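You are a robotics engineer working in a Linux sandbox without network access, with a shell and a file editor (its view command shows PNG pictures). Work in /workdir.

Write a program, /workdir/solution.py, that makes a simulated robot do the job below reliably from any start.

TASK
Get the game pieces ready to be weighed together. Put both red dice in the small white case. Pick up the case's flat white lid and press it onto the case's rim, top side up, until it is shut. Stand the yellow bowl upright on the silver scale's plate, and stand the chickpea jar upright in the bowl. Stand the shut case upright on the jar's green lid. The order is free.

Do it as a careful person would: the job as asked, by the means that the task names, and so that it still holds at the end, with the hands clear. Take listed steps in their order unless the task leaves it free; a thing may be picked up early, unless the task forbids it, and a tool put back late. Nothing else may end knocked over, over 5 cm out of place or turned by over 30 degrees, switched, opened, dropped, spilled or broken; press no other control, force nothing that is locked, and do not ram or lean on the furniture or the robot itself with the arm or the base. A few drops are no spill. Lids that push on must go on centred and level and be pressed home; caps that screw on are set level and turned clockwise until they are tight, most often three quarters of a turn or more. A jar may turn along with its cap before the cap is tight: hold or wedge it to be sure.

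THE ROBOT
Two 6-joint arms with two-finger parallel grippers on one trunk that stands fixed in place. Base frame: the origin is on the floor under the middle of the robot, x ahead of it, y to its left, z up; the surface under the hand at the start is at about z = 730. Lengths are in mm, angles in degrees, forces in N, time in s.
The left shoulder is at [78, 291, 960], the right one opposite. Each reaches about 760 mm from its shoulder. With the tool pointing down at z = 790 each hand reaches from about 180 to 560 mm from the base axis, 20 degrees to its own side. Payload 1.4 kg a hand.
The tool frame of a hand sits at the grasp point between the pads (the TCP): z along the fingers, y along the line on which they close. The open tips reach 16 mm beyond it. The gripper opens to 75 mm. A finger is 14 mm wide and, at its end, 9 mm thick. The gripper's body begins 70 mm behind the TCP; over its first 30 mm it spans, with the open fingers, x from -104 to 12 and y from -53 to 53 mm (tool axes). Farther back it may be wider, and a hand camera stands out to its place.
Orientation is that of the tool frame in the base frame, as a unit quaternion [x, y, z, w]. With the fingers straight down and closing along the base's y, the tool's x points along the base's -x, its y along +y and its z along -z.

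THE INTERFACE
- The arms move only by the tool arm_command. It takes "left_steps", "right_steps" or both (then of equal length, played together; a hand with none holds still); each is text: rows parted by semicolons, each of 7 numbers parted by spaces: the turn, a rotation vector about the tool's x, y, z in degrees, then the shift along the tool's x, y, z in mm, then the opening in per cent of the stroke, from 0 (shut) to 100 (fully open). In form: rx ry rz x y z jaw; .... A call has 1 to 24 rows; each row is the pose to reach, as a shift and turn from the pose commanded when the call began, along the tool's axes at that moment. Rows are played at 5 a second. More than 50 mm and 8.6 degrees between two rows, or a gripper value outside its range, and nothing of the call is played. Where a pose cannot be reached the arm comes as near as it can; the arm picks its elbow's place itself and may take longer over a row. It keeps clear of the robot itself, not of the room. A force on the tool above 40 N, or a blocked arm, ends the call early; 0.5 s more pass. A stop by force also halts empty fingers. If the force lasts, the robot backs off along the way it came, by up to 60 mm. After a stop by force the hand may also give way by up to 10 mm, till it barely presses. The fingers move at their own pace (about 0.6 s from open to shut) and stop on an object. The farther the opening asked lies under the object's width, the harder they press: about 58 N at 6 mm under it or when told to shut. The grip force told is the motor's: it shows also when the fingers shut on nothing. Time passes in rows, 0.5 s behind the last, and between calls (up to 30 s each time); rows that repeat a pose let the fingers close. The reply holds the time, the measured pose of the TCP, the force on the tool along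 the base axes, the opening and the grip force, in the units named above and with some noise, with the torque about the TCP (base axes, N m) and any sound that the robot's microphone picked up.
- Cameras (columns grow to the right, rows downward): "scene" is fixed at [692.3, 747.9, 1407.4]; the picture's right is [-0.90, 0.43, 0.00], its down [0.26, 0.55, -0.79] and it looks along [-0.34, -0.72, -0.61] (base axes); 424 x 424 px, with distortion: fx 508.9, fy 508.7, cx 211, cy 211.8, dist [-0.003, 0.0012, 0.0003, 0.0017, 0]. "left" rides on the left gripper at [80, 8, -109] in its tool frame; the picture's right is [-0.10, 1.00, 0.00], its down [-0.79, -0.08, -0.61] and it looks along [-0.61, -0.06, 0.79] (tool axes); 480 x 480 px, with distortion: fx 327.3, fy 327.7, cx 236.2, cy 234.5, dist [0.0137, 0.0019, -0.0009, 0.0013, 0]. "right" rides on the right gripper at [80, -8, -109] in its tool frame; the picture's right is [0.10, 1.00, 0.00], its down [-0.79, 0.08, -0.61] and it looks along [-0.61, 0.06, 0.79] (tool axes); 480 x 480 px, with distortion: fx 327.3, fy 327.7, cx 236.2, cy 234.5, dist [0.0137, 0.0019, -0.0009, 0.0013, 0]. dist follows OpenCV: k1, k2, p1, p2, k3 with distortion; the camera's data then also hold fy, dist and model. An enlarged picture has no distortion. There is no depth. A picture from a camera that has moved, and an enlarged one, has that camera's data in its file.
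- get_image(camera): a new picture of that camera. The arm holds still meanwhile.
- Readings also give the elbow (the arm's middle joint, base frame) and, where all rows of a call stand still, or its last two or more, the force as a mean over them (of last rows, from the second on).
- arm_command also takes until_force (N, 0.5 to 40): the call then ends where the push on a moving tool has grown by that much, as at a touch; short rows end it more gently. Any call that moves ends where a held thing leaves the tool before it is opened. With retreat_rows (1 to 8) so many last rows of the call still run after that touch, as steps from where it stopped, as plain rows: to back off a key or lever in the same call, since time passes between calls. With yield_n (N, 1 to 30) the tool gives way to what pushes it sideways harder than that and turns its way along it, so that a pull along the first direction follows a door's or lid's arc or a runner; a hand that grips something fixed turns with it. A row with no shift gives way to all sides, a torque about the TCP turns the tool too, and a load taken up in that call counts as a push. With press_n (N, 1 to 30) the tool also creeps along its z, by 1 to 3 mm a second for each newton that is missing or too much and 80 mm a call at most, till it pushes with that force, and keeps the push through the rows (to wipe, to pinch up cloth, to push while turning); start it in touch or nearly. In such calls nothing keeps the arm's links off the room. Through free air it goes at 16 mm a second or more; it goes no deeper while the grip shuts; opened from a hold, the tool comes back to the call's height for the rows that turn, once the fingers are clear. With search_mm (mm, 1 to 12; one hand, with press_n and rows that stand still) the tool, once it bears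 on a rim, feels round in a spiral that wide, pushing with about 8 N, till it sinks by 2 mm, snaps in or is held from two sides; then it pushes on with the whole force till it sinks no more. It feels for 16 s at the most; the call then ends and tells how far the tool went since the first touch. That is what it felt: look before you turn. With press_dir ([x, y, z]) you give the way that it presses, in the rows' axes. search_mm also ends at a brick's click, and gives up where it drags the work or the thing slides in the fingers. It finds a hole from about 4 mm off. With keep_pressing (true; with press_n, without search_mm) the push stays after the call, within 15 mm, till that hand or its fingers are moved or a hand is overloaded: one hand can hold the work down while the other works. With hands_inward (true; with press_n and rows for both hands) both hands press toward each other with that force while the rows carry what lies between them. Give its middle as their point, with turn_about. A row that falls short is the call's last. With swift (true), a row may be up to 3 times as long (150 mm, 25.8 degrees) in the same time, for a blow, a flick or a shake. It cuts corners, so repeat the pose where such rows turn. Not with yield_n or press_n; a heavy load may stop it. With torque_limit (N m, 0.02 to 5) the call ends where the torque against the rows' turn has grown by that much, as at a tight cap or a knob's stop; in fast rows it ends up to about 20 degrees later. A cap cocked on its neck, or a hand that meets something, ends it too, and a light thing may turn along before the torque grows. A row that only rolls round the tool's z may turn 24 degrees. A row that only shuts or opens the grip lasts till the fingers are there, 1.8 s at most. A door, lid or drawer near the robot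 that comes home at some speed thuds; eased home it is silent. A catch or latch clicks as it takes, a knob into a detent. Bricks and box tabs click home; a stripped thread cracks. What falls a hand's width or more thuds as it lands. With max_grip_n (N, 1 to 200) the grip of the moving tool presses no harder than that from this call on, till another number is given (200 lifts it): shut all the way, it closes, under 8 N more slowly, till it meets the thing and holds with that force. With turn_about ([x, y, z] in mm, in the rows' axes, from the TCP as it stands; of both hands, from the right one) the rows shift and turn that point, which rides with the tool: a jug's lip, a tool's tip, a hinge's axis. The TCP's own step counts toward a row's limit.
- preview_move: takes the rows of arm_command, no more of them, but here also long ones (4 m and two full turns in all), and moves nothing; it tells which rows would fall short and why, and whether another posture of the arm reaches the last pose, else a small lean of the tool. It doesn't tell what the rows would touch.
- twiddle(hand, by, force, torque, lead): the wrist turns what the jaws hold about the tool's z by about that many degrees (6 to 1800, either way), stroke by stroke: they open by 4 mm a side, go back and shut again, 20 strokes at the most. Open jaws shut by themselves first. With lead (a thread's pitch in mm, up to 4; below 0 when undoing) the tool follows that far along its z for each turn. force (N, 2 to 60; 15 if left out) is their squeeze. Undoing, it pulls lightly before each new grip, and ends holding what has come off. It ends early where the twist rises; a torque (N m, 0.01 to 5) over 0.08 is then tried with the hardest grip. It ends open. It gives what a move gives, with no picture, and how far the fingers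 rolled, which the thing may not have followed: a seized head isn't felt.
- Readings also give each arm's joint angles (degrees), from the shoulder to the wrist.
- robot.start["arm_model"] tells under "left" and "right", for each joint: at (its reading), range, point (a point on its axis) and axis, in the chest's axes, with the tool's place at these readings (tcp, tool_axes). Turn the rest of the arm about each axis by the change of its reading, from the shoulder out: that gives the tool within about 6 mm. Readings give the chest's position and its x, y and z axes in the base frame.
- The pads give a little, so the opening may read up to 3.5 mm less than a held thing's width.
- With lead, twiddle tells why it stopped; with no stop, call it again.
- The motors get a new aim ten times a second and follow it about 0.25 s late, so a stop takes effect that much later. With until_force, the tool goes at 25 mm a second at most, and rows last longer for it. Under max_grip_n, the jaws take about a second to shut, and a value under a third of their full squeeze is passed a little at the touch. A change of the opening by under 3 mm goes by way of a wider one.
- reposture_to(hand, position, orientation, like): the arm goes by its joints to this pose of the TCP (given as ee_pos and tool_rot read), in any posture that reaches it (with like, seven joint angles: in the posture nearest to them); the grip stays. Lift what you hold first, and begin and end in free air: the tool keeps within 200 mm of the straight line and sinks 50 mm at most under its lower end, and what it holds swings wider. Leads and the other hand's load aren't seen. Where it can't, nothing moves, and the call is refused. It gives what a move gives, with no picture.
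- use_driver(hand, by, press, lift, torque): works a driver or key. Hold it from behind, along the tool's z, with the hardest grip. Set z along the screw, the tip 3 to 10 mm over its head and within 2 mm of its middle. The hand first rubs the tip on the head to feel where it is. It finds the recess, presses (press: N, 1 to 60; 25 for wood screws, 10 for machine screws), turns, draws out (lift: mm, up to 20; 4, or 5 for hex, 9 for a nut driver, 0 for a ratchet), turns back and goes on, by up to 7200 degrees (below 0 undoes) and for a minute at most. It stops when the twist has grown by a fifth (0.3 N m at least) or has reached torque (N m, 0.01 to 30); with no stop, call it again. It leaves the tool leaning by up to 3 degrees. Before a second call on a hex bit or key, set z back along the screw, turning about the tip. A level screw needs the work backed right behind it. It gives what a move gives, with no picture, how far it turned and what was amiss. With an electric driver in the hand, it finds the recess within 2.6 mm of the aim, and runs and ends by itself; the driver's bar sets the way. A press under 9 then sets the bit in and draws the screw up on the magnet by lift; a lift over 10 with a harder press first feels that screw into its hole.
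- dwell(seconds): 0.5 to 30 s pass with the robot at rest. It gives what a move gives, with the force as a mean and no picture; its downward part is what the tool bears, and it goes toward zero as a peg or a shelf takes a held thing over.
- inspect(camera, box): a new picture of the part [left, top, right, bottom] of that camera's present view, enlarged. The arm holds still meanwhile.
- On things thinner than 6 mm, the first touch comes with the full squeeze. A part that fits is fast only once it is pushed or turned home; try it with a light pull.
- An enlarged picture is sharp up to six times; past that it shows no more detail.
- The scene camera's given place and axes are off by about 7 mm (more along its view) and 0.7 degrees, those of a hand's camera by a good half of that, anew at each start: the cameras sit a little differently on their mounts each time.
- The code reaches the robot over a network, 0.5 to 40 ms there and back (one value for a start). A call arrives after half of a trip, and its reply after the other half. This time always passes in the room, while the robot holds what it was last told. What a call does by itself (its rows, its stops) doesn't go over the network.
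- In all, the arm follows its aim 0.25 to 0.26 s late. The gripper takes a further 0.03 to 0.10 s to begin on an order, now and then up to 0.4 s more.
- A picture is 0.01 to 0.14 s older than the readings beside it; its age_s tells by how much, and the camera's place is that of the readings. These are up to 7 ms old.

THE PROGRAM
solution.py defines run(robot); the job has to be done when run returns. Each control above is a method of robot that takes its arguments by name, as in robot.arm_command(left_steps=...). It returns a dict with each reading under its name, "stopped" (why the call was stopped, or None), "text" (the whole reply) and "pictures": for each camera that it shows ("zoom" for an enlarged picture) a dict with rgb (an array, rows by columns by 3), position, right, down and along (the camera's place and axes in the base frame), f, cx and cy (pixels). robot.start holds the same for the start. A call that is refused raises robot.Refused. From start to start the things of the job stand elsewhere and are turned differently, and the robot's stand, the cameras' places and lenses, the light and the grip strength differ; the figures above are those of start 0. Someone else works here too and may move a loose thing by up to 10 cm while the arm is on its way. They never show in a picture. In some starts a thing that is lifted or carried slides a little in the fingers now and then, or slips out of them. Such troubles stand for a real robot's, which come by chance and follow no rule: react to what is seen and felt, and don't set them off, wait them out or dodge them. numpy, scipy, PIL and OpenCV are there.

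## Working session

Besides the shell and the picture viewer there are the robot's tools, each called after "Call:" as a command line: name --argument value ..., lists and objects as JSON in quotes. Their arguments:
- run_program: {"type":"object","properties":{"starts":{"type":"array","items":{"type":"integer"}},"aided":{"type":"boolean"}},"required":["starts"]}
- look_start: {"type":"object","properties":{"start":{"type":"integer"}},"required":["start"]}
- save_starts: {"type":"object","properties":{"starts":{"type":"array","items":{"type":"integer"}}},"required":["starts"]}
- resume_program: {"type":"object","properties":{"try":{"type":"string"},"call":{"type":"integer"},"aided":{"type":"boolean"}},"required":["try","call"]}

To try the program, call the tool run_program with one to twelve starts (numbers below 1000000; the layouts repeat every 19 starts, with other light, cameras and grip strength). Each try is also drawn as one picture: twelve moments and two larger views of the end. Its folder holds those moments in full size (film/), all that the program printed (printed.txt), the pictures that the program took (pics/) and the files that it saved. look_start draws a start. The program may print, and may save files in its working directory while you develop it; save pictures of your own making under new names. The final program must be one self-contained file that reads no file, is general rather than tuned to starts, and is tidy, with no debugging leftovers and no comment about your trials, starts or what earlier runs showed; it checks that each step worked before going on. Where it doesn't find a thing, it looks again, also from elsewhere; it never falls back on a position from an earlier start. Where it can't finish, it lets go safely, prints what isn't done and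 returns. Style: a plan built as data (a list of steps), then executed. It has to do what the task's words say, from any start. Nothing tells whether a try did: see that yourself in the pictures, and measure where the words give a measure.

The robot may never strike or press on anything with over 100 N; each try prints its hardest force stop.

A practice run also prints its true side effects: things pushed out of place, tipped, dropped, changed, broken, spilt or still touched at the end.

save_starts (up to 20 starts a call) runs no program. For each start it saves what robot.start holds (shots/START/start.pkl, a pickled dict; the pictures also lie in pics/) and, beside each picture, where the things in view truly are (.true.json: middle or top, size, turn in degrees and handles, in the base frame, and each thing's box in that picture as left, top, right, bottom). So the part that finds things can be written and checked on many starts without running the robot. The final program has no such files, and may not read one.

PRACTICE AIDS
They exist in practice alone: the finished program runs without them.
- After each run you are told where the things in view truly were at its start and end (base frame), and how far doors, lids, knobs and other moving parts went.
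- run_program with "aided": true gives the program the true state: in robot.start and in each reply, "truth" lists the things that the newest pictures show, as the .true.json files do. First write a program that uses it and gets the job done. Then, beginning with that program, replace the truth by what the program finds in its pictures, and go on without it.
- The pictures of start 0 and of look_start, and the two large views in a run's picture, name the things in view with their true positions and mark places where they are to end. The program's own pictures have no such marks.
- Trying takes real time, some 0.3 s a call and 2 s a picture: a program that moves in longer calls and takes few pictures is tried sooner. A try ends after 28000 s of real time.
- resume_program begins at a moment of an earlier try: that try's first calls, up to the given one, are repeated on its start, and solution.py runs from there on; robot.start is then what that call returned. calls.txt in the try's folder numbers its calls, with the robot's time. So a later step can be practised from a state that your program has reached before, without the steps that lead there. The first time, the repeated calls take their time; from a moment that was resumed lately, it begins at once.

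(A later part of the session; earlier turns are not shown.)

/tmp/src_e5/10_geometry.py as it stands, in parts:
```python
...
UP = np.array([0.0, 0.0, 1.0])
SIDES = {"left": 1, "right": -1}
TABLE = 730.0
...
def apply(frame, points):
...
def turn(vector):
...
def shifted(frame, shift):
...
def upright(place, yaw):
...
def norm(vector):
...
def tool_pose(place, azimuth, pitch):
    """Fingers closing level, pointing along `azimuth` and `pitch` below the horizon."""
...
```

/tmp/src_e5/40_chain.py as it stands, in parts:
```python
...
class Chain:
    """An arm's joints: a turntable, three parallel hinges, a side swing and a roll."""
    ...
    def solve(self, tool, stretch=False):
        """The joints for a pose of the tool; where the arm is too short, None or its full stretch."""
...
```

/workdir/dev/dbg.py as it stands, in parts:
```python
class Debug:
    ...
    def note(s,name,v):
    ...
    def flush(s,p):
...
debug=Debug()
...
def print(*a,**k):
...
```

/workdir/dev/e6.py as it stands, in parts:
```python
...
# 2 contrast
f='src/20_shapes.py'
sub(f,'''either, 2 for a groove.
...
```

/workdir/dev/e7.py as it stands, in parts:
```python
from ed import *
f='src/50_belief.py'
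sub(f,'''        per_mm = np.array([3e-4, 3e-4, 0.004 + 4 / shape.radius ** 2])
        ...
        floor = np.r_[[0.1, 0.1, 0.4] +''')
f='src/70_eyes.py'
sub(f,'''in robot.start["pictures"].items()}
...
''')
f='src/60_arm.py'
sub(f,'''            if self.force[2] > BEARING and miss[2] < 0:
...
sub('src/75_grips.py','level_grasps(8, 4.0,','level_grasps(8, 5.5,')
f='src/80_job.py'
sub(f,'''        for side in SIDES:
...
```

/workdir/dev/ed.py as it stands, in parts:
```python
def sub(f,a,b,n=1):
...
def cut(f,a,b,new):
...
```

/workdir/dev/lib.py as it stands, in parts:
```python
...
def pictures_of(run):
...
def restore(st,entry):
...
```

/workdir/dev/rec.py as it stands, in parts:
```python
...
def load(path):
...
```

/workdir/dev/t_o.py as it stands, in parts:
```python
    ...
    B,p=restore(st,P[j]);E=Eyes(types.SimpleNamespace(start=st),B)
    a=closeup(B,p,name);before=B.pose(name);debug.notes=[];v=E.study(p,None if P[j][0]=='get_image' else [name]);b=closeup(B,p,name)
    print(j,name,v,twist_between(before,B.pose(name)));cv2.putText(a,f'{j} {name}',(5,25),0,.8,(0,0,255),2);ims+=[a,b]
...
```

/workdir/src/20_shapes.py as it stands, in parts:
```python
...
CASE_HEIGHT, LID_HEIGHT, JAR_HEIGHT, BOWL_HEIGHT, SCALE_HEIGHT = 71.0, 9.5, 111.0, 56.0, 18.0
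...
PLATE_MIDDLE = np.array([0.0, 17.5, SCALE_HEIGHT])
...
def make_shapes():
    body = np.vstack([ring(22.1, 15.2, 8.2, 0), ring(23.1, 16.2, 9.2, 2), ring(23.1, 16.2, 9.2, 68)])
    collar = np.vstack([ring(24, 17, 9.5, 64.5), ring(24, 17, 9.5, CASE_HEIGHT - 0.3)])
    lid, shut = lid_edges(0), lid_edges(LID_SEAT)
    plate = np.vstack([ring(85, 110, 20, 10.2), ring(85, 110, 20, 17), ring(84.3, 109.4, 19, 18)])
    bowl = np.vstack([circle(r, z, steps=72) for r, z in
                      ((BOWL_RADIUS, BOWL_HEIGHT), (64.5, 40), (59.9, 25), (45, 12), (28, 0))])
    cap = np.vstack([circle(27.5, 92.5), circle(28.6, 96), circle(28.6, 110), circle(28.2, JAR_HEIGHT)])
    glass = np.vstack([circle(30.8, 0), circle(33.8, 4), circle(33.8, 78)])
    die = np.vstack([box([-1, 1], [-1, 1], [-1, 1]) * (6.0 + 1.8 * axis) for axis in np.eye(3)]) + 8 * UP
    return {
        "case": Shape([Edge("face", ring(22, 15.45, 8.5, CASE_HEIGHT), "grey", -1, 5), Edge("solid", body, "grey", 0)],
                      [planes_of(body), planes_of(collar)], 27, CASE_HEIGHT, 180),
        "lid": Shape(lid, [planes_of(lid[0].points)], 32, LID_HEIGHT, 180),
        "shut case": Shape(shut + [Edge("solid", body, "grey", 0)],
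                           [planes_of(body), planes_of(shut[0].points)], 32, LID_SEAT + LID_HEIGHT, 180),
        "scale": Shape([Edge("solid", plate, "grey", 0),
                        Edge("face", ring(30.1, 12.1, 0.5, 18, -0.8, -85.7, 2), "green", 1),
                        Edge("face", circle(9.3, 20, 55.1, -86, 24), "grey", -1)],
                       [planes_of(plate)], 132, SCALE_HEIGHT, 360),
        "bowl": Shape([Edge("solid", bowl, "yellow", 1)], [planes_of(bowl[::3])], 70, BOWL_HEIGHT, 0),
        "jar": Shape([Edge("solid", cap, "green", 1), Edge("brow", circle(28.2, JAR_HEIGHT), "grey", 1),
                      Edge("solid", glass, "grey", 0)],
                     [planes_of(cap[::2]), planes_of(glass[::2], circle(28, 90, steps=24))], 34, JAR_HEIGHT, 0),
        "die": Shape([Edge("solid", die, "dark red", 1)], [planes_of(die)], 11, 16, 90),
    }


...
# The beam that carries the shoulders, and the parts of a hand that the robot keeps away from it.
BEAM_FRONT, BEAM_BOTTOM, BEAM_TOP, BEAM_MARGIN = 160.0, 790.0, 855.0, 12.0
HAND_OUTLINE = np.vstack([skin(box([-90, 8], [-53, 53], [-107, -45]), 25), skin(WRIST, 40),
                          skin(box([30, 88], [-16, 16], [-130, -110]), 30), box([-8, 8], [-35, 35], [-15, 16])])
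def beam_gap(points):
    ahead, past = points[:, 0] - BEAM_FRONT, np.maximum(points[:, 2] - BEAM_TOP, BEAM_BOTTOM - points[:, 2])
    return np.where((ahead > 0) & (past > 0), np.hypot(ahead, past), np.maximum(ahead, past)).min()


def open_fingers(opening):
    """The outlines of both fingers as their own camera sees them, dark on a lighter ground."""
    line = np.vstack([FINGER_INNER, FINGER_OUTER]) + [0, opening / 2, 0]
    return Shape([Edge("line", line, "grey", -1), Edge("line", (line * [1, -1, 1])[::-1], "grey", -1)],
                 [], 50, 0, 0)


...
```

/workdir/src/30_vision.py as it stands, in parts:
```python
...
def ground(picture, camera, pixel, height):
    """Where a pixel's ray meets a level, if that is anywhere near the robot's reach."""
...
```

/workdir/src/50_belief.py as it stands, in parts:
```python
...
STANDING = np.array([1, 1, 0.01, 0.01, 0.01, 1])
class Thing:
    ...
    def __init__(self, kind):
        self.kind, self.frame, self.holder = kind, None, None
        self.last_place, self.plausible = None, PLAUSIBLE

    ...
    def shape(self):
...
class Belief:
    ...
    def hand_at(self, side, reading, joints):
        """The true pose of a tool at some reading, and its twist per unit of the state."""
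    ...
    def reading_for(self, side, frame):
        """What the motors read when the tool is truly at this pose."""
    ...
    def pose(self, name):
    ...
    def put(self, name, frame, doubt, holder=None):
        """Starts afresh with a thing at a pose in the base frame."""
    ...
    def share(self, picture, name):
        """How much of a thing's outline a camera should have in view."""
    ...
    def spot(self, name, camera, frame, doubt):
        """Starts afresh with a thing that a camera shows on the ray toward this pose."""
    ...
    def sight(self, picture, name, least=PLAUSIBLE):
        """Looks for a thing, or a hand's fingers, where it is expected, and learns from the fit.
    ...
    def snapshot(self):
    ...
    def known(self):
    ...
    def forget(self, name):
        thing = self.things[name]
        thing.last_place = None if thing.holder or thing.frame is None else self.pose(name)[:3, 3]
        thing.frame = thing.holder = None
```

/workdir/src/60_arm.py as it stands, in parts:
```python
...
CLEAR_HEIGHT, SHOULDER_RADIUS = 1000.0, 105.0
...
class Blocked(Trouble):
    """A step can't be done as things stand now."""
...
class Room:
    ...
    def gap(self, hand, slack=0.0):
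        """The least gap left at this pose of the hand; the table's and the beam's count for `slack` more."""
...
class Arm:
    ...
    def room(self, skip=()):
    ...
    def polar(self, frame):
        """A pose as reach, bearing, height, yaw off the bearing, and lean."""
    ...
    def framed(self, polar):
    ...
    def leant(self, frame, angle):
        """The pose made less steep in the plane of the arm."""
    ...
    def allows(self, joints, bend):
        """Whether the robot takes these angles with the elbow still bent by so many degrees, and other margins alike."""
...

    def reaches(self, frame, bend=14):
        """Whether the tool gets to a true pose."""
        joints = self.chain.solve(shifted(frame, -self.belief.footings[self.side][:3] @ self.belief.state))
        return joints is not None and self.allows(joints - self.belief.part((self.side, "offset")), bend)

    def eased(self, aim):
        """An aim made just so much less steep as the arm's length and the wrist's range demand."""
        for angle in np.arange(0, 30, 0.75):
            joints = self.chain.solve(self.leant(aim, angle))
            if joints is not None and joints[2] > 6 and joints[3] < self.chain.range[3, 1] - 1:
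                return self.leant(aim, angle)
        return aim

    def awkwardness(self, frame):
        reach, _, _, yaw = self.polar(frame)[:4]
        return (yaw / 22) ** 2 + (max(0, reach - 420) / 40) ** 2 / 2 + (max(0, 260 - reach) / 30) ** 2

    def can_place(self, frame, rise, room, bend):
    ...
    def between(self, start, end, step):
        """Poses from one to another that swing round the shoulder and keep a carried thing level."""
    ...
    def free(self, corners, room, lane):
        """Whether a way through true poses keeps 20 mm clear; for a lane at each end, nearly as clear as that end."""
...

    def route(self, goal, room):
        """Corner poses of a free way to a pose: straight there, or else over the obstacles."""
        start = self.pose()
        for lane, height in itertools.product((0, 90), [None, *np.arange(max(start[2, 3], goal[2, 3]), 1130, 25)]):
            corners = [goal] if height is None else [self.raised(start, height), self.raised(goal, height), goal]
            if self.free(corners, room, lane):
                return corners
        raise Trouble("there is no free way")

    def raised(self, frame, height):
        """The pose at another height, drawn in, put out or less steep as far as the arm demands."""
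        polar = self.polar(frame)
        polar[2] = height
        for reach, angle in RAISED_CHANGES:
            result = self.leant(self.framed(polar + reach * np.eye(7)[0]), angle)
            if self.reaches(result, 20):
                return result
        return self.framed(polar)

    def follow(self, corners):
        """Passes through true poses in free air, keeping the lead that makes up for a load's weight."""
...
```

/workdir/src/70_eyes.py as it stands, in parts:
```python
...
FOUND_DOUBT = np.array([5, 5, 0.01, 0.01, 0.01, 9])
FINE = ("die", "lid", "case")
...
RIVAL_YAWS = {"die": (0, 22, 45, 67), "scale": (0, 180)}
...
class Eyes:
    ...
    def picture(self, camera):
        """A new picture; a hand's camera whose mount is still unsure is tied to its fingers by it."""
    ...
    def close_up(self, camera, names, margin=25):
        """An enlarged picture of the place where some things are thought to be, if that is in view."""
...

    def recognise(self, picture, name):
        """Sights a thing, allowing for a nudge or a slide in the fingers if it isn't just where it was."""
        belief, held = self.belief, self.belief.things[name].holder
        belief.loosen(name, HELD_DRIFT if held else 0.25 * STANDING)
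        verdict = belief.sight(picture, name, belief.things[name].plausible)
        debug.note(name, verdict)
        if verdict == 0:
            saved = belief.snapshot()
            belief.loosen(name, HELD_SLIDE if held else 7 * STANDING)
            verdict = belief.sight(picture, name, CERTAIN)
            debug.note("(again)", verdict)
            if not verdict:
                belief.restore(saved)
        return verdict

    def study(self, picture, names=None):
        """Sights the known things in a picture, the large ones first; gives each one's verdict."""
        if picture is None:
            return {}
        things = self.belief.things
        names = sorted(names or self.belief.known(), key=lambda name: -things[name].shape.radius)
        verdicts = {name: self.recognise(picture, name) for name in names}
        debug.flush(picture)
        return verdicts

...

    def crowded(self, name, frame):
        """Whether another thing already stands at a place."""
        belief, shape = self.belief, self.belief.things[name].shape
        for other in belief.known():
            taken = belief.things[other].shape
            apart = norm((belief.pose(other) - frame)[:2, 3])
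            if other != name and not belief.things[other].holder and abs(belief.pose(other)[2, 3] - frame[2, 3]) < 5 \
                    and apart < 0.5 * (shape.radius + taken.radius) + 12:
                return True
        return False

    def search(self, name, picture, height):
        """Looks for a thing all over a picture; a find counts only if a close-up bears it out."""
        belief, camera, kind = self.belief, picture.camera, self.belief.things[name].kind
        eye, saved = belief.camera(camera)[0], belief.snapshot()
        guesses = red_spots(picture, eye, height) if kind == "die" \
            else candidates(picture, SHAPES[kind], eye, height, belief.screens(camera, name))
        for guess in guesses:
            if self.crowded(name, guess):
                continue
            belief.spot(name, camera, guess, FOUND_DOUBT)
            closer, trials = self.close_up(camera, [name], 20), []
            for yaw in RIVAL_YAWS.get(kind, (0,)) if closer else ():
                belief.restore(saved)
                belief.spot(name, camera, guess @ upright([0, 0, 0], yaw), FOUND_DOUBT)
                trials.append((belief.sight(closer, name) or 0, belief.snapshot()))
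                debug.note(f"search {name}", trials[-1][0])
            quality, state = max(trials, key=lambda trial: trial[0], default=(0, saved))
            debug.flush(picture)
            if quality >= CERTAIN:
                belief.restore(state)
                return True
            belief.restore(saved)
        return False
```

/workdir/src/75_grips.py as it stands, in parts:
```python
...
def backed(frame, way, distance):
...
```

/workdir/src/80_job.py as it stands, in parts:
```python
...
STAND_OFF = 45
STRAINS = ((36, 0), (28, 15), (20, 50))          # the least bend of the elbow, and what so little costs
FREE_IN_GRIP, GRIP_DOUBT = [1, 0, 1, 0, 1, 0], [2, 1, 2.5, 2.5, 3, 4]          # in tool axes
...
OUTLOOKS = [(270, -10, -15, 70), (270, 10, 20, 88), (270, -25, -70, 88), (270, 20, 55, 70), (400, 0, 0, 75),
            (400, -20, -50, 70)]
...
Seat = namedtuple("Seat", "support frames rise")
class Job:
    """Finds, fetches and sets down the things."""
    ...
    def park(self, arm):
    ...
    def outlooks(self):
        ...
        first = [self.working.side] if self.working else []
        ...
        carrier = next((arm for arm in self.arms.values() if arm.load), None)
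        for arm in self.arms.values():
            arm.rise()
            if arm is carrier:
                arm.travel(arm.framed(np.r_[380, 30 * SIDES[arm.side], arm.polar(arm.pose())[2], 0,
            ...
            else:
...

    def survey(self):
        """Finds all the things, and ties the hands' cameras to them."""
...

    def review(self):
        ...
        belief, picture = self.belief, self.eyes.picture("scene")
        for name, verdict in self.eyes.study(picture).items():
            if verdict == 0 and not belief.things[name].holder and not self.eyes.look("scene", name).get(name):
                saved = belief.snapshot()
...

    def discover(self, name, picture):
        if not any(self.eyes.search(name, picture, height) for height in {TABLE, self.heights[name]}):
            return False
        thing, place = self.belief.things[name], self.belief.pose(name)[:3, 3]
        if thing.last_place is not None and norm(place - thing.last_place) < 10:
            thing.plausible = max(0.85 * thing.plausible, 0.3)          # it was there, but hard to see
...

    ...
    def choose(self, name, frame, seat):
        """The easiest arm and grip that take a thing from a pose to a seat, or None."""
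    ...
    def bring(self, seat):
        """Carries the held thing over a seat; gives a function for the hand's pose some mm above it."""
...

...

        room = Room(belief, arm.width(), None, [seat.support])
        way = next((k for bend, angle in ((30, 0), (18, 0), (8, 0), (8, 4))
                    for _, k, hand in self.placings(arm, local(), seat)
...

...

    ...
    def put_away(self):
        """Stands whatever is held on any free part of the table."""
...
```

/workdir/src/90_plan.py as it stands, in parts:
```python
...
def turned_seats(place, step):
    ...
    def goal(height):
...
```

```bash
cd /workdir/dev; cat >> lib.py <<'EOF'
def job_at(run,j):
    """A Job with the belief logged at picture j, and no robot."""
    import types
    st,P=pictures_of(run);J=Job(types.SimpleNamespace(start=st));B,p=restore(st,P[j]);J.belief=J.eyes.belief=B
    for a in J.arms.values():a.belief=B;a.aim=B.readings[a.side]
    for n,t in B.things.items():
        if t.holder:J.working=J.arms[t.holder];J.working.load=n
        if t.frame is not None:J.ground.append(B.pose(n)[:2,3])
    return J
EOF
cat > t_44.py <<'EOF'
from lib import *
import lib
J=job_at('019_start44',15);B=J.belief;arm=J.working;print(arm.polar(arm.pose()),B.joints['left'],arm.pose()[:3,3])
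leans = [np.zeros(3)] + [axis * lean for axis in np.eye(3)[:2] for lean in (-30, -15, 15, 30)]
seat = Seat('case', [frame @ pose(turn(lean)) @ pose(None, -8 * UP) for lean in leans for frame in turned_seats(UP * (CASE_HEIGHT + 10), 90)], 40)
def travel(goal):
    print('goal',arm.polar(goal),goal[:3,3],arm.chain.solve(goal));room=arm.room();print('gaps',room.gap(arm.pose()),room.gap(goal));start=arm.pose()
    for height in [None,900,950,1000,1075]:
        corners=[goal] if height is None else [arm.raised(start,height),arm.raised(goal,height),goal];print(height,[arm.polar(c).round() .tolist() for c in corners[:-1]])
        stops=[B.readings['left']]+[B.reading_for('left',c) for c in corners];out=[]
        for a,b in zip(stops,stops[1:]):
            for aim in map(arm.eased,arm.between(a,b,25)):
                j=arm.chain.solve(aim,True);fr=B.hand_at('left',aim,j)[0];o=apply(arm.chain.pose(j),HAND_OUTLINE)
                out.append(f"{room.gap(fr):.0f}{'' if arm.allows(j,3) else '!(%.0f,%.0f)'%(arm.chain.room(j),beam_gap(o))}")
        print('   ',' '.join(out))
    raise SystemExit
arm.travel=travel;J.bring(seat)
EOF
python3 t_44.py; python3 calls.py 019_start40 326 335| cut -c1-200; python3 t_aim.py 019_start40 334 334
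```

```text
[411.36 -71.34 785.98  75.87   0.16  59.57   0.09] [57.5 56.8 74.6 59.5 64.1 60.8] [191.61 -89.84 785.98]
goal [438.64 -29.51 865.25 115.59   1.16  60.9    0.68] [441.72  83.8  865.25] [ 13.37  35.66  95.32  44.66  59.35 100.99]
gaps 19.543957928508792 27.161792322623114
None []
    37 45 23 14 8 11 16 21 27 31 19 11 14 27
900 [[411.0, -71.0, 900.0, 76.0, 0.0, 60.0, 0.0], [439.0, -30.0, 900.0, 116.0, 1.0, 61.0, 1.0]]
    15!(25,8) 15!(22,8) 15!(18,8) 16 28 44 63 83 101 119 137 148 148 148 148 148 148 148 148 37 27
950 [[366.0, -71.0, 950.0, 76.0, 0.0, 60.0, 0.0], [439.0, -30.0, 950.0, 116.0, 1.0, 61.0, 1.0]]
    13!(26,6) 11!(24,4) 9!(21,2) 9 26 49 73 76 84 96 111 127 144 161 178 195 198 198 198 198 198 177 156 39 27
1000 [[381.0, -71.0, 1000.0, 76.0, -9.0, 57.0, -5.0], [439.0, -30.0, 1000.0, 116.0, 1.0, 61.0, 1.0]]
    14!(27,8) 13!(26,6) 12!(24,5) 13 30 52 75 99 123 125 130 137 147 157 169 182 195 207 220 234 247 248 248 248 248 226 203 181 158 54 27
1075 [[411.0, -71.0, 1075.0, 74.0, -27.0, 50.0, -13.0], [394.0, -30.0, 1075.0, 116.0, 1.0, 61.0, 1.0]]
    15!(29,9) 15!(29,9) 15!(28,9) 18 34 56 79 103 127 151 175 199 202 205 208 213 219 225 231 238 245 252 258 265 271 278 284 289 295 297 295 282 269 253 230 207 183 160 137 27
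326 r 2 | 0.19 -0.11 0.04 -0.04 -0.85 2.36 0.00 | [477.2 -68.6 780.9] [-0.1  0.7  0.3] 2.1 [22. 73. 36. 72. 73.  7.] 
327 r 3 | 0.66 0.27 -0.04 0.52 -3.97 6.43 0.00 | [476.5 -69.  780.2] [-5.8 -1.7  3.1] 2.1 [22. 72. 38. 71. 73.  7.] 
328 r 4 | -0.83 0.02 0.05 1.04 4.32 -9.36 0.00 | [477.2 -68.6 780.9] [-1.1  0.6 -1. ] 2.1 [22. 73. 36. 72. 73.  7.] 
329 r 3 | 0.00 0.00 0.00 0.00 0.00 0.00 56.00 | [477.8 -68.3 782. ] [2.3 1.2 0.2] 42.1 [22. 74. 35. 73. 73.  7.] 
330 r 6 | -0.10 0.02 0.00 3.02 -0.14 -31.80 56.00 | [476.1 -77.4 801.8] [13.7  4.9 -1.7] 42.1 [22. 73. 33. 77. 73.  6.] 
331 r 3 | -0.14 -0.64 -0.48 -1.68 1.71 -8.55 56.00 | [476.8 -78.  813.1] [-0.6  0.3 -1.2] 42.1 [22. 71. 34. 78. 73.  6.] 
332 r 3 | -0.21 -0.83 -0.15 0.61 -0.39 -36.51 56.00 | [482.6 -87.7 850.1] [10.9  3.4 -0.4] 42.1 [20. 70. 28. 84. 73.  5.] 
333 l 3 | -0.03 0.01 0.07 -0.10 -0.11 0.20 100.00 | [265.3 439.9 999.8] [2.6 1.9 1.9] 75.1 [-33.  -5. 104.  71.  91.  -4.] 
334 r 15 | 17.35 -11.85 43.72 305.75 -210.52 -203.95 56.00 | [ 261.4 -416.5  980.8] [-3.6  1.2 -4.4] 42.1 [-30.   0. 104.  75.  90.  -0.] BAD
335 r 3 | 0.00 0.00 0.00 0.00 0.00 0.00 56.00 | [ 263.  -417.6  981.2] [-2.6  1.2 -3.1] 42.1 [-30.   0. 104.  75.  90.  -0.] 
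334 right now [-30.    0.2 104.1  74.8  89.9  -0.5] [ 261.4 -416.5  980.8] stopped in row 15 
       [ 483. -129.  865.] [16. 59. 44. 78. 74.  4.]
       [ 477. -167.  876.] [12. 52. 54. 74. 75.  3.]
       [ 469. -204.  887.] [ 8. 46. 62. 72. 77.  3.]
       [ 457. -238.  898.] [ 4. 41. 69. 70. 78.  2.]
       [ 443. -270.  909.] [-0. 36. 74. 70. 79.  1.]
       [ 426. -300.  920.] [-4. 31. 79. 69. 81.  1.]
       [ 407. -327.  931.] [-8. 26. 84. 69. 82.  0.]
       [ 386. -350.  942.] [-12.  21.  88.  69.  83.   0.]
       [ 363. -371.  953.] [-16.  17.  91.  70.  85.  -0.]
       [ 340. -389.  964.] [-20.  12.  94.  71.  86.  -1.]
       [ 316. -403.  975.] [-23.   8.  97.  73.  88.  -1.]
       [ 291. -415.  986.] [-27.   4.  99.  74.  89.  -1.]
       [ 266. -423.  996.] [-30.  -1. 101.  76.  90.  -1.]
       [ 266. -423.  996.] [-30.  -1. 101.  76.  90.  -1.]
       [ 266. -423.  996.] [-30.  -1. 101.  76.  90.  -1.]
```

```bash
cd /workdir/runs; grep -H "^   #[0-9]* [lr] " 01[89]_*/debug.txt | grep -v search | python3 -c "
import sys,re
n=0
for l in sys.stdin:
    n+=1
    m=re.findall(r'([a-z 12()]+?)([+-])(\d\.\d\d)/(\d\.\d)/(-?\d+)',l.split('#',1)[1].split(' ',2)[2])
    bad=[x for x in m if 'again' not in x[0] and (x[1]=='-' and float(x[2])<.35 or int(x[4])>20)]
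    if len(bad)>=2 or any('again' in x[0] and x[1]=='+' for x in m):print(l[4:190].rstrip().replace('/debug.txt:',''))
print(n)"; cd ../dev; python3 -c "
from lib import *
st=pickle.load(open('/workdir/shots/9/start.pkl','rb'));print(Chain(st,'right').range,Chain(st,'right').home)"; grep -v "^found\|search" ../runs/019_start47/debug.txt | awk '/stand the bowl/{f=1} f' | head -12 | cut -c1-170
```

```text
start21   #21 r case-0.45/0.8/-1 (again)+0.65/0.8/12
start21   #88 r scale-0.46/0.7/-1 (again)+0.86/0.7/4 bowl+0.85/0.4/2
start21   #113 r case-0.49/0.9/-1 (again)+0.68/0.9/2
start22   #17 l die 1-0.13/1.0/-1 (again)+0.91/1.0/7
start22   #90 r scale+0.73/0.9/2 bowl-0.48/0.6/-1 (again)+0.67/0.6/2 jar-0.39/0.7/-1 (again)-0.51/0.7/-1 case+0.81/1.0/4
start31   #16 r scale+0.88/0.3/1 lid-0.49/0.6/-1 (again)+0.80/0.6/0 case+1.00/0.7/2 die 1+0.82/1.0/1 die 2+0.88/1.0/1
start31   #50 r lid-0.45/1.0/-1 (again)+0.89/1.0/1
start32   #24 l case-0.46/1.0/-1 (again)+0.88/1.0/3
start33   #7 l lid+0.81/1.0/4 case+0.63/0.6/3 die 2-0.55/1.0/-1 (again)+0.65/1.0/2
start33   #44 r jar+0.92/0.3/1 lid-0.48/1.0/-1 (again)+0.86/1.0/1
start35   #47 l lid+0.72/1.0/0 case-0.41/0.7/-1 (again)+0.79/0.7/13
start35   #58 l lid+0.74/1.0/0 case-0.43/0.7/-1 (again)+0.68/0.7/10
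start35   #69 l lid+0.74/1.0/0 case-0.39/0.7/-1 (again)+0.63/0.7/8
start35   #94 l lid+0.76/1.0/0 case-0.28/0.6/-1 (again)+0.69/0.6/9
start36   #7 l jar+0.76/0.7/1 lid+0.78/1.0/2 case+0.73/1.0/4 die 1+0.74/1.0/2 die 2-0.48/1.0/-1 (again)+0.65/1.0/2
start36   #8 r scale+0.55/0.8/5 bowl+0.73/0.9/19 jar+0.55/0.3/1 lid+0.64/0.3/2 case+0.61/1.0/9 die 2-0.53/1.0/-1 (again)+0.84/1.0/2
start41   #75 r scale+0.84/0.7/7 bowl-0.46/1.0/-1 (again)+0.75/1.0/5 jar+0.60/0.9/5 case+0.87/1.0/2
start45   #87 r bowl+0.96/0.3/1 jar-0.45/0.7/-1 (again)+0.64/0.7/1 case+0.76/1.0/1
start46   #8 r scale+0.84/0.9/1 bowl+1.00/0.8/9 lid+0.80/0.4/0 case+0.87/1.0/3 die 1-0.45/1.0/-1 (again)+0.71/1.0/3 die 2+0.68/1.0/2
start48   #55 r scale-0.14/0.9/-1 (again)-0.11/0.9/-1 bowl-0.00/0.9/-1 (again)+0.91/0.9/35
start48   #59 r scale+0.71/0.4/7 bowl-0.40/0.5/-1 (again)+0.83/0.5/9
start54   #8 r bowl+0.84/0.8/2 jar+0.70/0.3/1 lid+0.88/1.0/2 case+0.77/1.0/2 die 1-0.48/1.0/-1 (again)+0.67/1.0/3
1563
[[-148.  173.]
 [ -88.  118.]
 [   2.  175.]
 [ -88.   88.]
 [   2.  178.]
 [-118.  118.]] [-16.68  10.14  89.24  80.48  90.03 -17.26]
stand the bowl on the scale
pick bowl right [236.9 -43.5 780.6  -2.4 -16.6  29.8  -4.5]
   #58 r bowl+0.84/0.8/4
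   #59 r bowl-0.00/0.6/-1 (again)-0.00/0.6/-1
   #60 r bowl-0.02/0.7/-1 (again)-0.00/0.7/-1
  trouble: the bowl is not where it was
   #61 s scale+0.80/1.0/2 jar+0.94/1.0/2 case+0.68/1.0/3
   #62 r 
stand the bowl on the scale
  trouble: no grip takes the bowl to the scale
   #64 s scale+0.79/1.0/1 jar+0.94/1.0/2 case+0.70/1.0/2
stand the bowl on the scale
```

View /workdir/runs/019_start47/film.png

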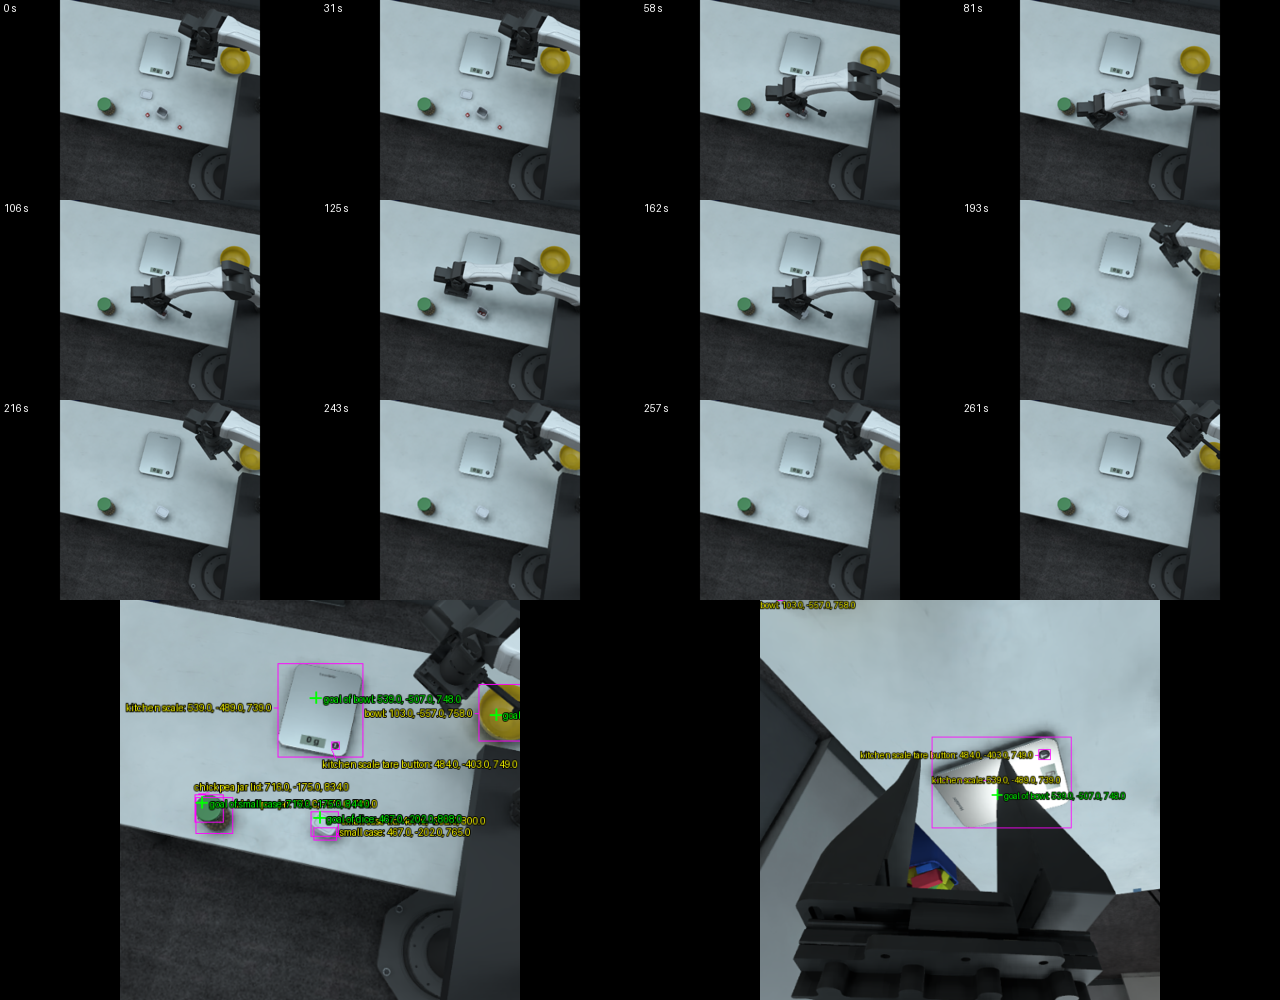

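```bash
cd /workdir/dev; cat > e9.py <<'EOF'
from ed import *
f='src/20_shapes.py'
sub(f,'BEAM_FRONT, BEAM_BOTTOM, BEAM_TOP, BEAM_MARGIN = 160.0, 790.0, 855.0, 12.0','BEAM_FRONT, BEAM_END, BEAM_BOTTOM, BEAM_TOP, BEAM_MARGIN = 160.0, 432.0, 790.0, 855.0, 12.0')
cut(f,'''    ahead, past = points''','''

def open_fingers''','''    x, y, z = points.T
    outside = np.c_[x - BEAM_FRONT, np.abs(y) - BEAM_END, np.maximum(z - BEAM_TOP, BEAM_BOTTOM - z)]
    return (np.linalg.norm(np.maximum(outside, 0), axis=1) + np.minimum(outside.max(1), 0)).min()
''')
sub(f,'''-85.7, 2), "green", 1),''','''-85.7, 2), "grey", 0),''')
sub(f,'''-86, 24), "grey", -1)],''','''-86, 24), "grey", 0)],''')
f='src/60_arm.py'
sub(f,'def reaches(self, frame, bend=14):','def reaches(self, frame, bend=28):')
cut(f,'''    def eased(''','''    def awkwardness''','''    def eased(self, aim):
        """An aim made just so much less steep as the wrist's range and a safely bent elbow demand.

        Near a straight elbow the joints' friction reads as a large force on the tool.
        """
        for angle in np.r_[np.arange(0, 4, 0.25), np.arange(4, 30, 0.75)]:
            joints = self.chain.solve(self.leant(aim, angle))
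            if joints is not None and joints[2] > max(32 - 2 * angle, 24) and joints[3] < self.chain.range[3, 1] - 1:
                return self.leant(aim, angle)
        return aim

''')
cut(f,'''    def route(''','''    def raised''','''    def route(self, goal, room):
        """Corner poses of a free way to a pose: straight there, or else over the obstacles and round the beam."""
        start = self.pose()
        heights = [None, *np.arange(max(start[2, 3], goal[2, 3]), 1130, 25)]
        for lane, wide, height in itertools.product((0, 90), (False, True), heights):
            first, last = ([self.off_beam(end)] if wide else [] for end in (start, goal))
            over = [] if height is None else [self.raised(end, height) for end in first + last or (start, goal)]
            corners = first + over + last + [goal]
            if self.free(corners, room, lane):
                return corners
        raise Blocked("there is no free way")

    def off_beam(self, frame):
        """The pose moved ahead so far that the hand can rise past the beam."""
        column = np.vstack([apply(frame, HAND_OUTLINE) + UP * height for height in (0, 40, 80)])
        ahead = next((ahead for ahead in range(0, 80, 10) if beam_gap(column + [ahead, 0, 0]) > 35), 80)
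        return shifted(frame, [ahead, 0, 0])

''')
sub(f,'if self.reaches(result, 20):','if self.reaches(result, 32):')
sub(f,'''        start = self.pose()
        if start[2, 3] < CLEAR_HEIGHT - 20:
            self.follow([self.raised(start, height) for height in np.linspace(start[2, 3], CLEAR_HEIGHT, 4)[1:]])''','''        start = self.off_beam(self.pose())
        if start[2, 3] < CLEAR_HEIGHT - 20:
            self.follow([start] + [self.raised(start, z) for z in np.linspace(start[2, 3], CLEAR_HEIGHT, 4)[1:]])''')
f='src/70_eyes.py'
cut(f,'''    def recognise(''','''        belief, held''','''    def recognise(self, picture, name, lenient):
        """Sights a thing; if lenient, it allows for a nudge or a slide in the fingers where that fails."""
''')
sub(f,'''        if verdict == 0:
            saved''','''        if verdict == 0 and lenient:
            saved''')
cut(f,'''    def study(''','''    def crowded''','''    def study(self, picture, names, lenient=False):
        """Sights things in a picture, the large ones first; gives each one's verdict."""
        names = sorted(names, key=lambda name: -self.belief.things[name].shape.radius)
        verdicts = {name: self.recognise(picture, name, lenient) for name in names}
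        debug.flush(picture)
        return verdicts

    def examine(self, camera, names):
        closer = self.close_up(camera, names)
        return self.study(closer, names, lenient=True) if closer else {}

    def look(self, camera, *wanted):
        """Looks with one camera, and closer at small or missed things among the wanted; gives the verdicts."""
        belief = self.belief
        if camera not in SIDES:
            in_view = any(belief.share(self.views[camera], name) > 0.3 for name in wanted)
            return self.examine(camera, wanted) if in_view else {}
        verdicts = self.study(self.picture(camera), belief.known())
        doubtful = [name for name in wanted
                    if verdicts[name] == 0 or verdicts[name] and belief.things[name].kind in FINE]
        for name, verdict in self.examine(camera, doubtful).items():
            verdicts[name] = verdict or verdicts[name]
        return verdicts

''')
cut(f,'''            closer, trials''','''            debug.flush(picture)''','''            closer, trials = self.close_up(camera, [name], 20), []
            for yaw in RIVAL_YAWS.get(kind, (0,)) if closer else ():
                belief.restore(saved)
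                belief.spot(name, camera, guess @ upright([0, 0, 0], yaw), FOUND_DOUBT)
                quality = belief.sight(closer, name) or 0
                trials.append((quality * belief.share(closer, name) ** 0.5, quality, belief.snapshot()))
                debug.note(f"search {name}", quality)
            _, quality, state = max(trials, key=lambda trial: trial[0], default=(0, 0, saved))
''')
sub(f,'''    def search(self''','''    def recall(self, name, picture):
        """Whether a lost thing shows where it last stood after all."""
        belief, last = self.belief, self.belief.things[name].last
        if last is None or self.crowded(name, last):
            return False
        saved = belief.snapshot()
        belief.put(name, last, 2 * STANDING)
        if belief.share(picture, name) > 0.5 and self.examine(picture.camera, [name]).get(name):
            return True
        belief.restore(saved)
        return False

    def search(self''')
f='src/50_belief.py'
sub(f,'self.last_place, self.plausible','self.last, self.plausible')
sub(f,'thing.last_place = None if thing.holder or thing.frame is None else self.pose(name)[:3, 3]','thing.last = None if thing.holder or thing.frame is None else self.pose(name)')
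f='src/80_job.py'
sub(f,'self.eyes.study(picture).items()','self.eyes.study(picture, belief.known()).items()')
sub(f,'            self.eyes.study(picture)\n','            self.eyes.study(picture, self.belief.known())\n')
sub(f,'''        if not any(self.eyes.search(name, picture, height) for height in {TABLE, self.heights[name]}):
            return False''','''        if not (self.eyes.recall(name, picture)
                or any(self.eyes.search(name, picture, height) for height in {TABLE, self.heights[name]})):
            return False''')
sub(f,'if thing.last_place is not None and norm(place - thing.last_place) < 10:','if thing.last is not None and norm(place - thing.last[:3, 3]) < 5:')
cut(f,'''        for arm in self.arms.values():
            sign = SIDES[arm.side]
            for reach''','''    def survey''','''        for arm in sorted(self.arms.values(), key=lambda arm: arm is carrier):
            if arm is carrier:
                self.put_away()
            sign = SIDES[arm.side]
            for reach, bearing, azimuth, pitch in OUTLOOKS:
                self.working = self.working if carrier else arm
                place = arm.framed(np.r_[reach, bearing * sign, CLEAR_HEIGHT, 0, 0, 0, 0])[:3, 3]
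                arm.travel(tool_pose(place, azimuth * sign, pitch))
                yield self.eyes.picture(arm.side)
            self.park(arm)

''')
sub(f,'STRAINS = ((36, 0), (28, 15), (20, 50))','STRAINS = ((40, 0), (32, 15), (22, 50))')
sub(f,'((30, 0), (18, 0), (8, 0), (8, 4))','((32, 0), (22, 0), (15, 0), (15, 4))')
EOF
python3 e9.py; sed -i "s/v=E.study(p,None if P\[j\]\[0\]=='get_image' else \[name\])/v=E.study(p,B.known() if P[j][0]=='get_image' else [name],True)/" t_o.py; python3 build.py; cat > t_47.py <<'EOF'
from lib import *
import time
J=job_at('019_start47',64);B=J.belief;t=time.time()
c=J.choose('bowl',B.pose('bowl'),Seat('scale',turned_seats(PLATE_MIDDLE,10),40));print(B.pose('bowl')[:3,3],c and (c[0].side,c[0].polar(B.pose('bowl')@c[1].frame)),time.time()-t)
arm,g=c;print([x[:3,3] for x in arm.route(backed(B.pose('bowl')@g.frame,g.way,70),arm.room())])
J=job_at('019_start44',15);B=J.belief;arm=J.working
leans = [np.zeros(3)] + [axis * lean for axis in np.eye(3)[:2] for lean in (-30, -15, 15, 30)]
seat = Seat('case', [frame @ pose(turn(lean)) @ pose(None, -8 * UP) for lean in leans for frame in turned_seats(UP * (CASE_HEIGHT + 10), 90)], 40)
def travel(goal):
    t=time.time();print([x[:3,3] for x in arm.route(goal,arm.room())],time.time()-t);raise SystemExit
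arm.travel=travel;J.bring(seat)
EOF
python3 t_47.py; timeout 500 python3 t_plan.py 'range(19)'
```

```text
[ 101.37 -551.91  730.  ] ('right', array([248.04, -95.67, 780.56,   3.07,  16.61,  29.78,   4.45])) 0.1670989990234375
[array([  15.15, -546.  ,  847.5 ])]
[array([221.61, -89.84, 785.98]), array([215.87, -75.98, 890.25]), array([441.72,  83.8 , 890.25]), array([441.72,  83.8 , 865.25]), array([441.72,  83.8 , 865.25])] 0.5811636447906494
0 die 1:l p100 c5 318/55>457/58 e45 | die 2:l p90 c0 364/7>456/-33 e54 | lid:l p90 c0 482/69>456/-33 e55 | bowl:r p75 c8 426/-16>583/-42 e36 | jar:l p29 c30 567/7>684/2 e58 | case:r p42 c24 434/64>623/4 e55 3
1 die 1:r p90 c0 441/27>364/-32 e93 | die 2:r p82 c4 503/-5>363/-32 e103 | lid:r p90 c0 467/50>364/-32 e94 | bowl:r p60 c15 463/-15>613/-25 e47 | jar:l p35 c28 350/19>660/-1 e60 | case:r p35 c28 358/-32>641/5 e62 4
2 die 1:r p90 c0 365/-51>357/-26 e95 | die 2:r p90 c0 415/-38>357/-26 e95 | lid:l p90 c8 453/-9>442/-20 e61 | bowl:r p90 c0 378/11>505/22 e30 | jar:r p50 c20 586/1>527/-2 e91 | case:r p60 c15 353/-26>528/-2 e62 2
3 die 1:r p90 c15 446/-53>424/-24 e69 | die 2:l p82 c4 484/-16>460/-14 e66 | lid:l p82 c12 499/-26>460/-14 e68 | bowl:r p60 c15 449/-8>633/-23 e23 | jar:l p23 c34 694/3>692/4 e63 | case:l p23 c42 453/-14>692/4 e56 3
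4 die 1:r p90 c0 347/50>450/40 e59 | die 2:r p90 c0 352/-40>450/40 e59 | lid:l p82 c12 471/-19>481/29 e57 | bowl:r p90 c0 399/2>553/-52 e21 | jar:l p29 c30 595/7>679/-1 e61 | case:r p42 c24 445/40>599/5 e68 2
5 die 1:r p66 c12 373/14>455/-14 e95 | die 2:r p82 c4 365/23>457/-14 e68 | lid:r p82 c4 478/51>457/-14 e69 | bowl:r p60 c15 547/-9>624/-26 e38 | jar:l p35 c28 458/-5>665/3 e57 | case:r p35 c28 451/-14>651/5 e56 3
6 die 1:l p110 c40 409/60>395/-76 e81 | die 2:l p90 c0 444/-31>393/-16 e81 | lid:l p90 c8 467/-12>393/-16 e83 | bowl:r p90 c0 308/3>524/-32 e19 | jar:r p42 c24 657/-1>555/3 e93 | case:r p50 c20 496/-9>556/-2 e71 3
7 die 1:r p100 c5 237/-64>393/-23 e67 | die 2:r p90 c0 464/-28>391/-23 e83 | lid:l p90 c8 424/-13>435/-21 e65 | bowl:r p90 c0 331/-12>504/33 e48 | jar:l p35 c28 602/-0>638/3 e71 | case:r p60 c15 387/-24>538/4 e57 2
8 die 1:r p100 c5 193/55>341/-15 e87 | die 2:r p100 c5 305/-35>341/-15 e87 | lid:r p90 c0 445/-3>340/-15 e101 | bowl:r p90 c0 316/-2>457/8 e56 | jar:r p50 c20 621/7>465/1 e110 | case:r p70 c10 337/-15>468/-4 e68 1
9 die 1:r p90 c0 345/34>417/-34 e74 | die 2:r p82 c4 484/36>416/-34 e85 | lid:r p82 c4 497/-2>416/-34 e86 | bowl:r p90 c0 257/12>499/-15 e23 | jar:r p42 c24 659/-7>513/3 e106 | case:r p60 c15 413/-34>515/3 e68 1
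10 die 1:r p90 c0 397/-13>370/6 e89 | die 2:r p90 c0 280/10>370/6 e89 | lid:r p90 c0 454/45>370/6 e91 | bowl:r p75 c8 563/-28>582/-34 e27 | jar:l p42 c24 424/4>614/-2 e70 | case:r p42 c24 363/6>616/1 e59 3
11 die 1:r p100 c5 394/-45>339/23 e89 | die 2:r p90 c0 391/36>337/24 e101 | lid:r p58 c16 524/12>336/-68 e122 | bowl:r p90 c0 357/0>547/50 e29 | jar:r p50 c20 562/-4>592/-1 e65 | case:r p50 c28 332/24>592/4 e53 3
12 die 1:r p90 c0 412/34>351/13 e96 | die 2:l p66 c12 428/0>489/11 e83 | lid:r p82 c4 485/3>350/13 e107 | bowl:r p90 c0 339/7>503/-20 e30 | jar:l p29 c30 533/-2>668/1 e66 | case:r p60 c15 346/13>524/-2 e64 2
13 die 1:l p66 c12 545/-45>505/-4 e77 | die 2:l p90 c0 461/-30>505/-4 e58 | lid:l p74 c16 527/-32>506/-4 e61 | bowl:l p48 c21 546/-16>650/-32 e51 | jar:l p29 c30 673/4>683/-1 e58 | case:r p23 c34 527/16>700/-2 e51 5
14 die 1:r p82 c4 452/-38>474/-5 e59 | die 2:l p58 c16 395/-3>449/-15 e107 | lid:r p58 c16 581/15>471/-5 e102 | bowl:r p60 c15 388/6>625/-26 e37 | jar:r p29 c30 696/-7>652/4 e74 | case:r p35 c28 468/-5>653/4 e55 4
15 die 1:l p58 c16 418/3>470/14 e101 | die 2:l p82 c4 482/40>474/14 e59 | lid:l p82 c12 504/-28>474/14 e61 | bowl:r p48 c21 410/3>630/32 e63 | jar:l p23 c34 481/5>692/3 e63 | case:r p29 c30 426/22>664/2 e62 5
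16 die 1:r p110 c25 305/-17>340/1 e73 | die 2:r p90 c0 429/29>336/16 e101 | lid:r p74 c8 516/3>334/16 e121 | bowl:r p90 c0 398/-1>520/31 e28 | jar:r p42 c24 659/-2>550/2 e95 | case:r p50 c20 330/17>551/-3 e73 3
17 die 1:l p82 c4 477/-24>399/-17 e91 | die 2:l p90 c0 369/6>400/-17 e79 | lid:l p90 c0 487/67>400/-17 e80 | bowl:r p75 c8 304/2>591/-48 e30 | jar:l p29 c30 551/-6>688/-4 e55 | case:r p35 c28 451/75>635/3 e65 4
18 die 1:r p82 c4 479/44>463/-26 e65 | die 2:l p82 c4 489/-34>466/-36 e64 | lid:l p66 c20 553/-27>464/-36 e89 | bowl:r p48 c21 499/11>653/25 e49 | jar:l p18 c36 708/5>732/-1 e45 | case:r p29 c30 457/-26>680/5 e52 3
```

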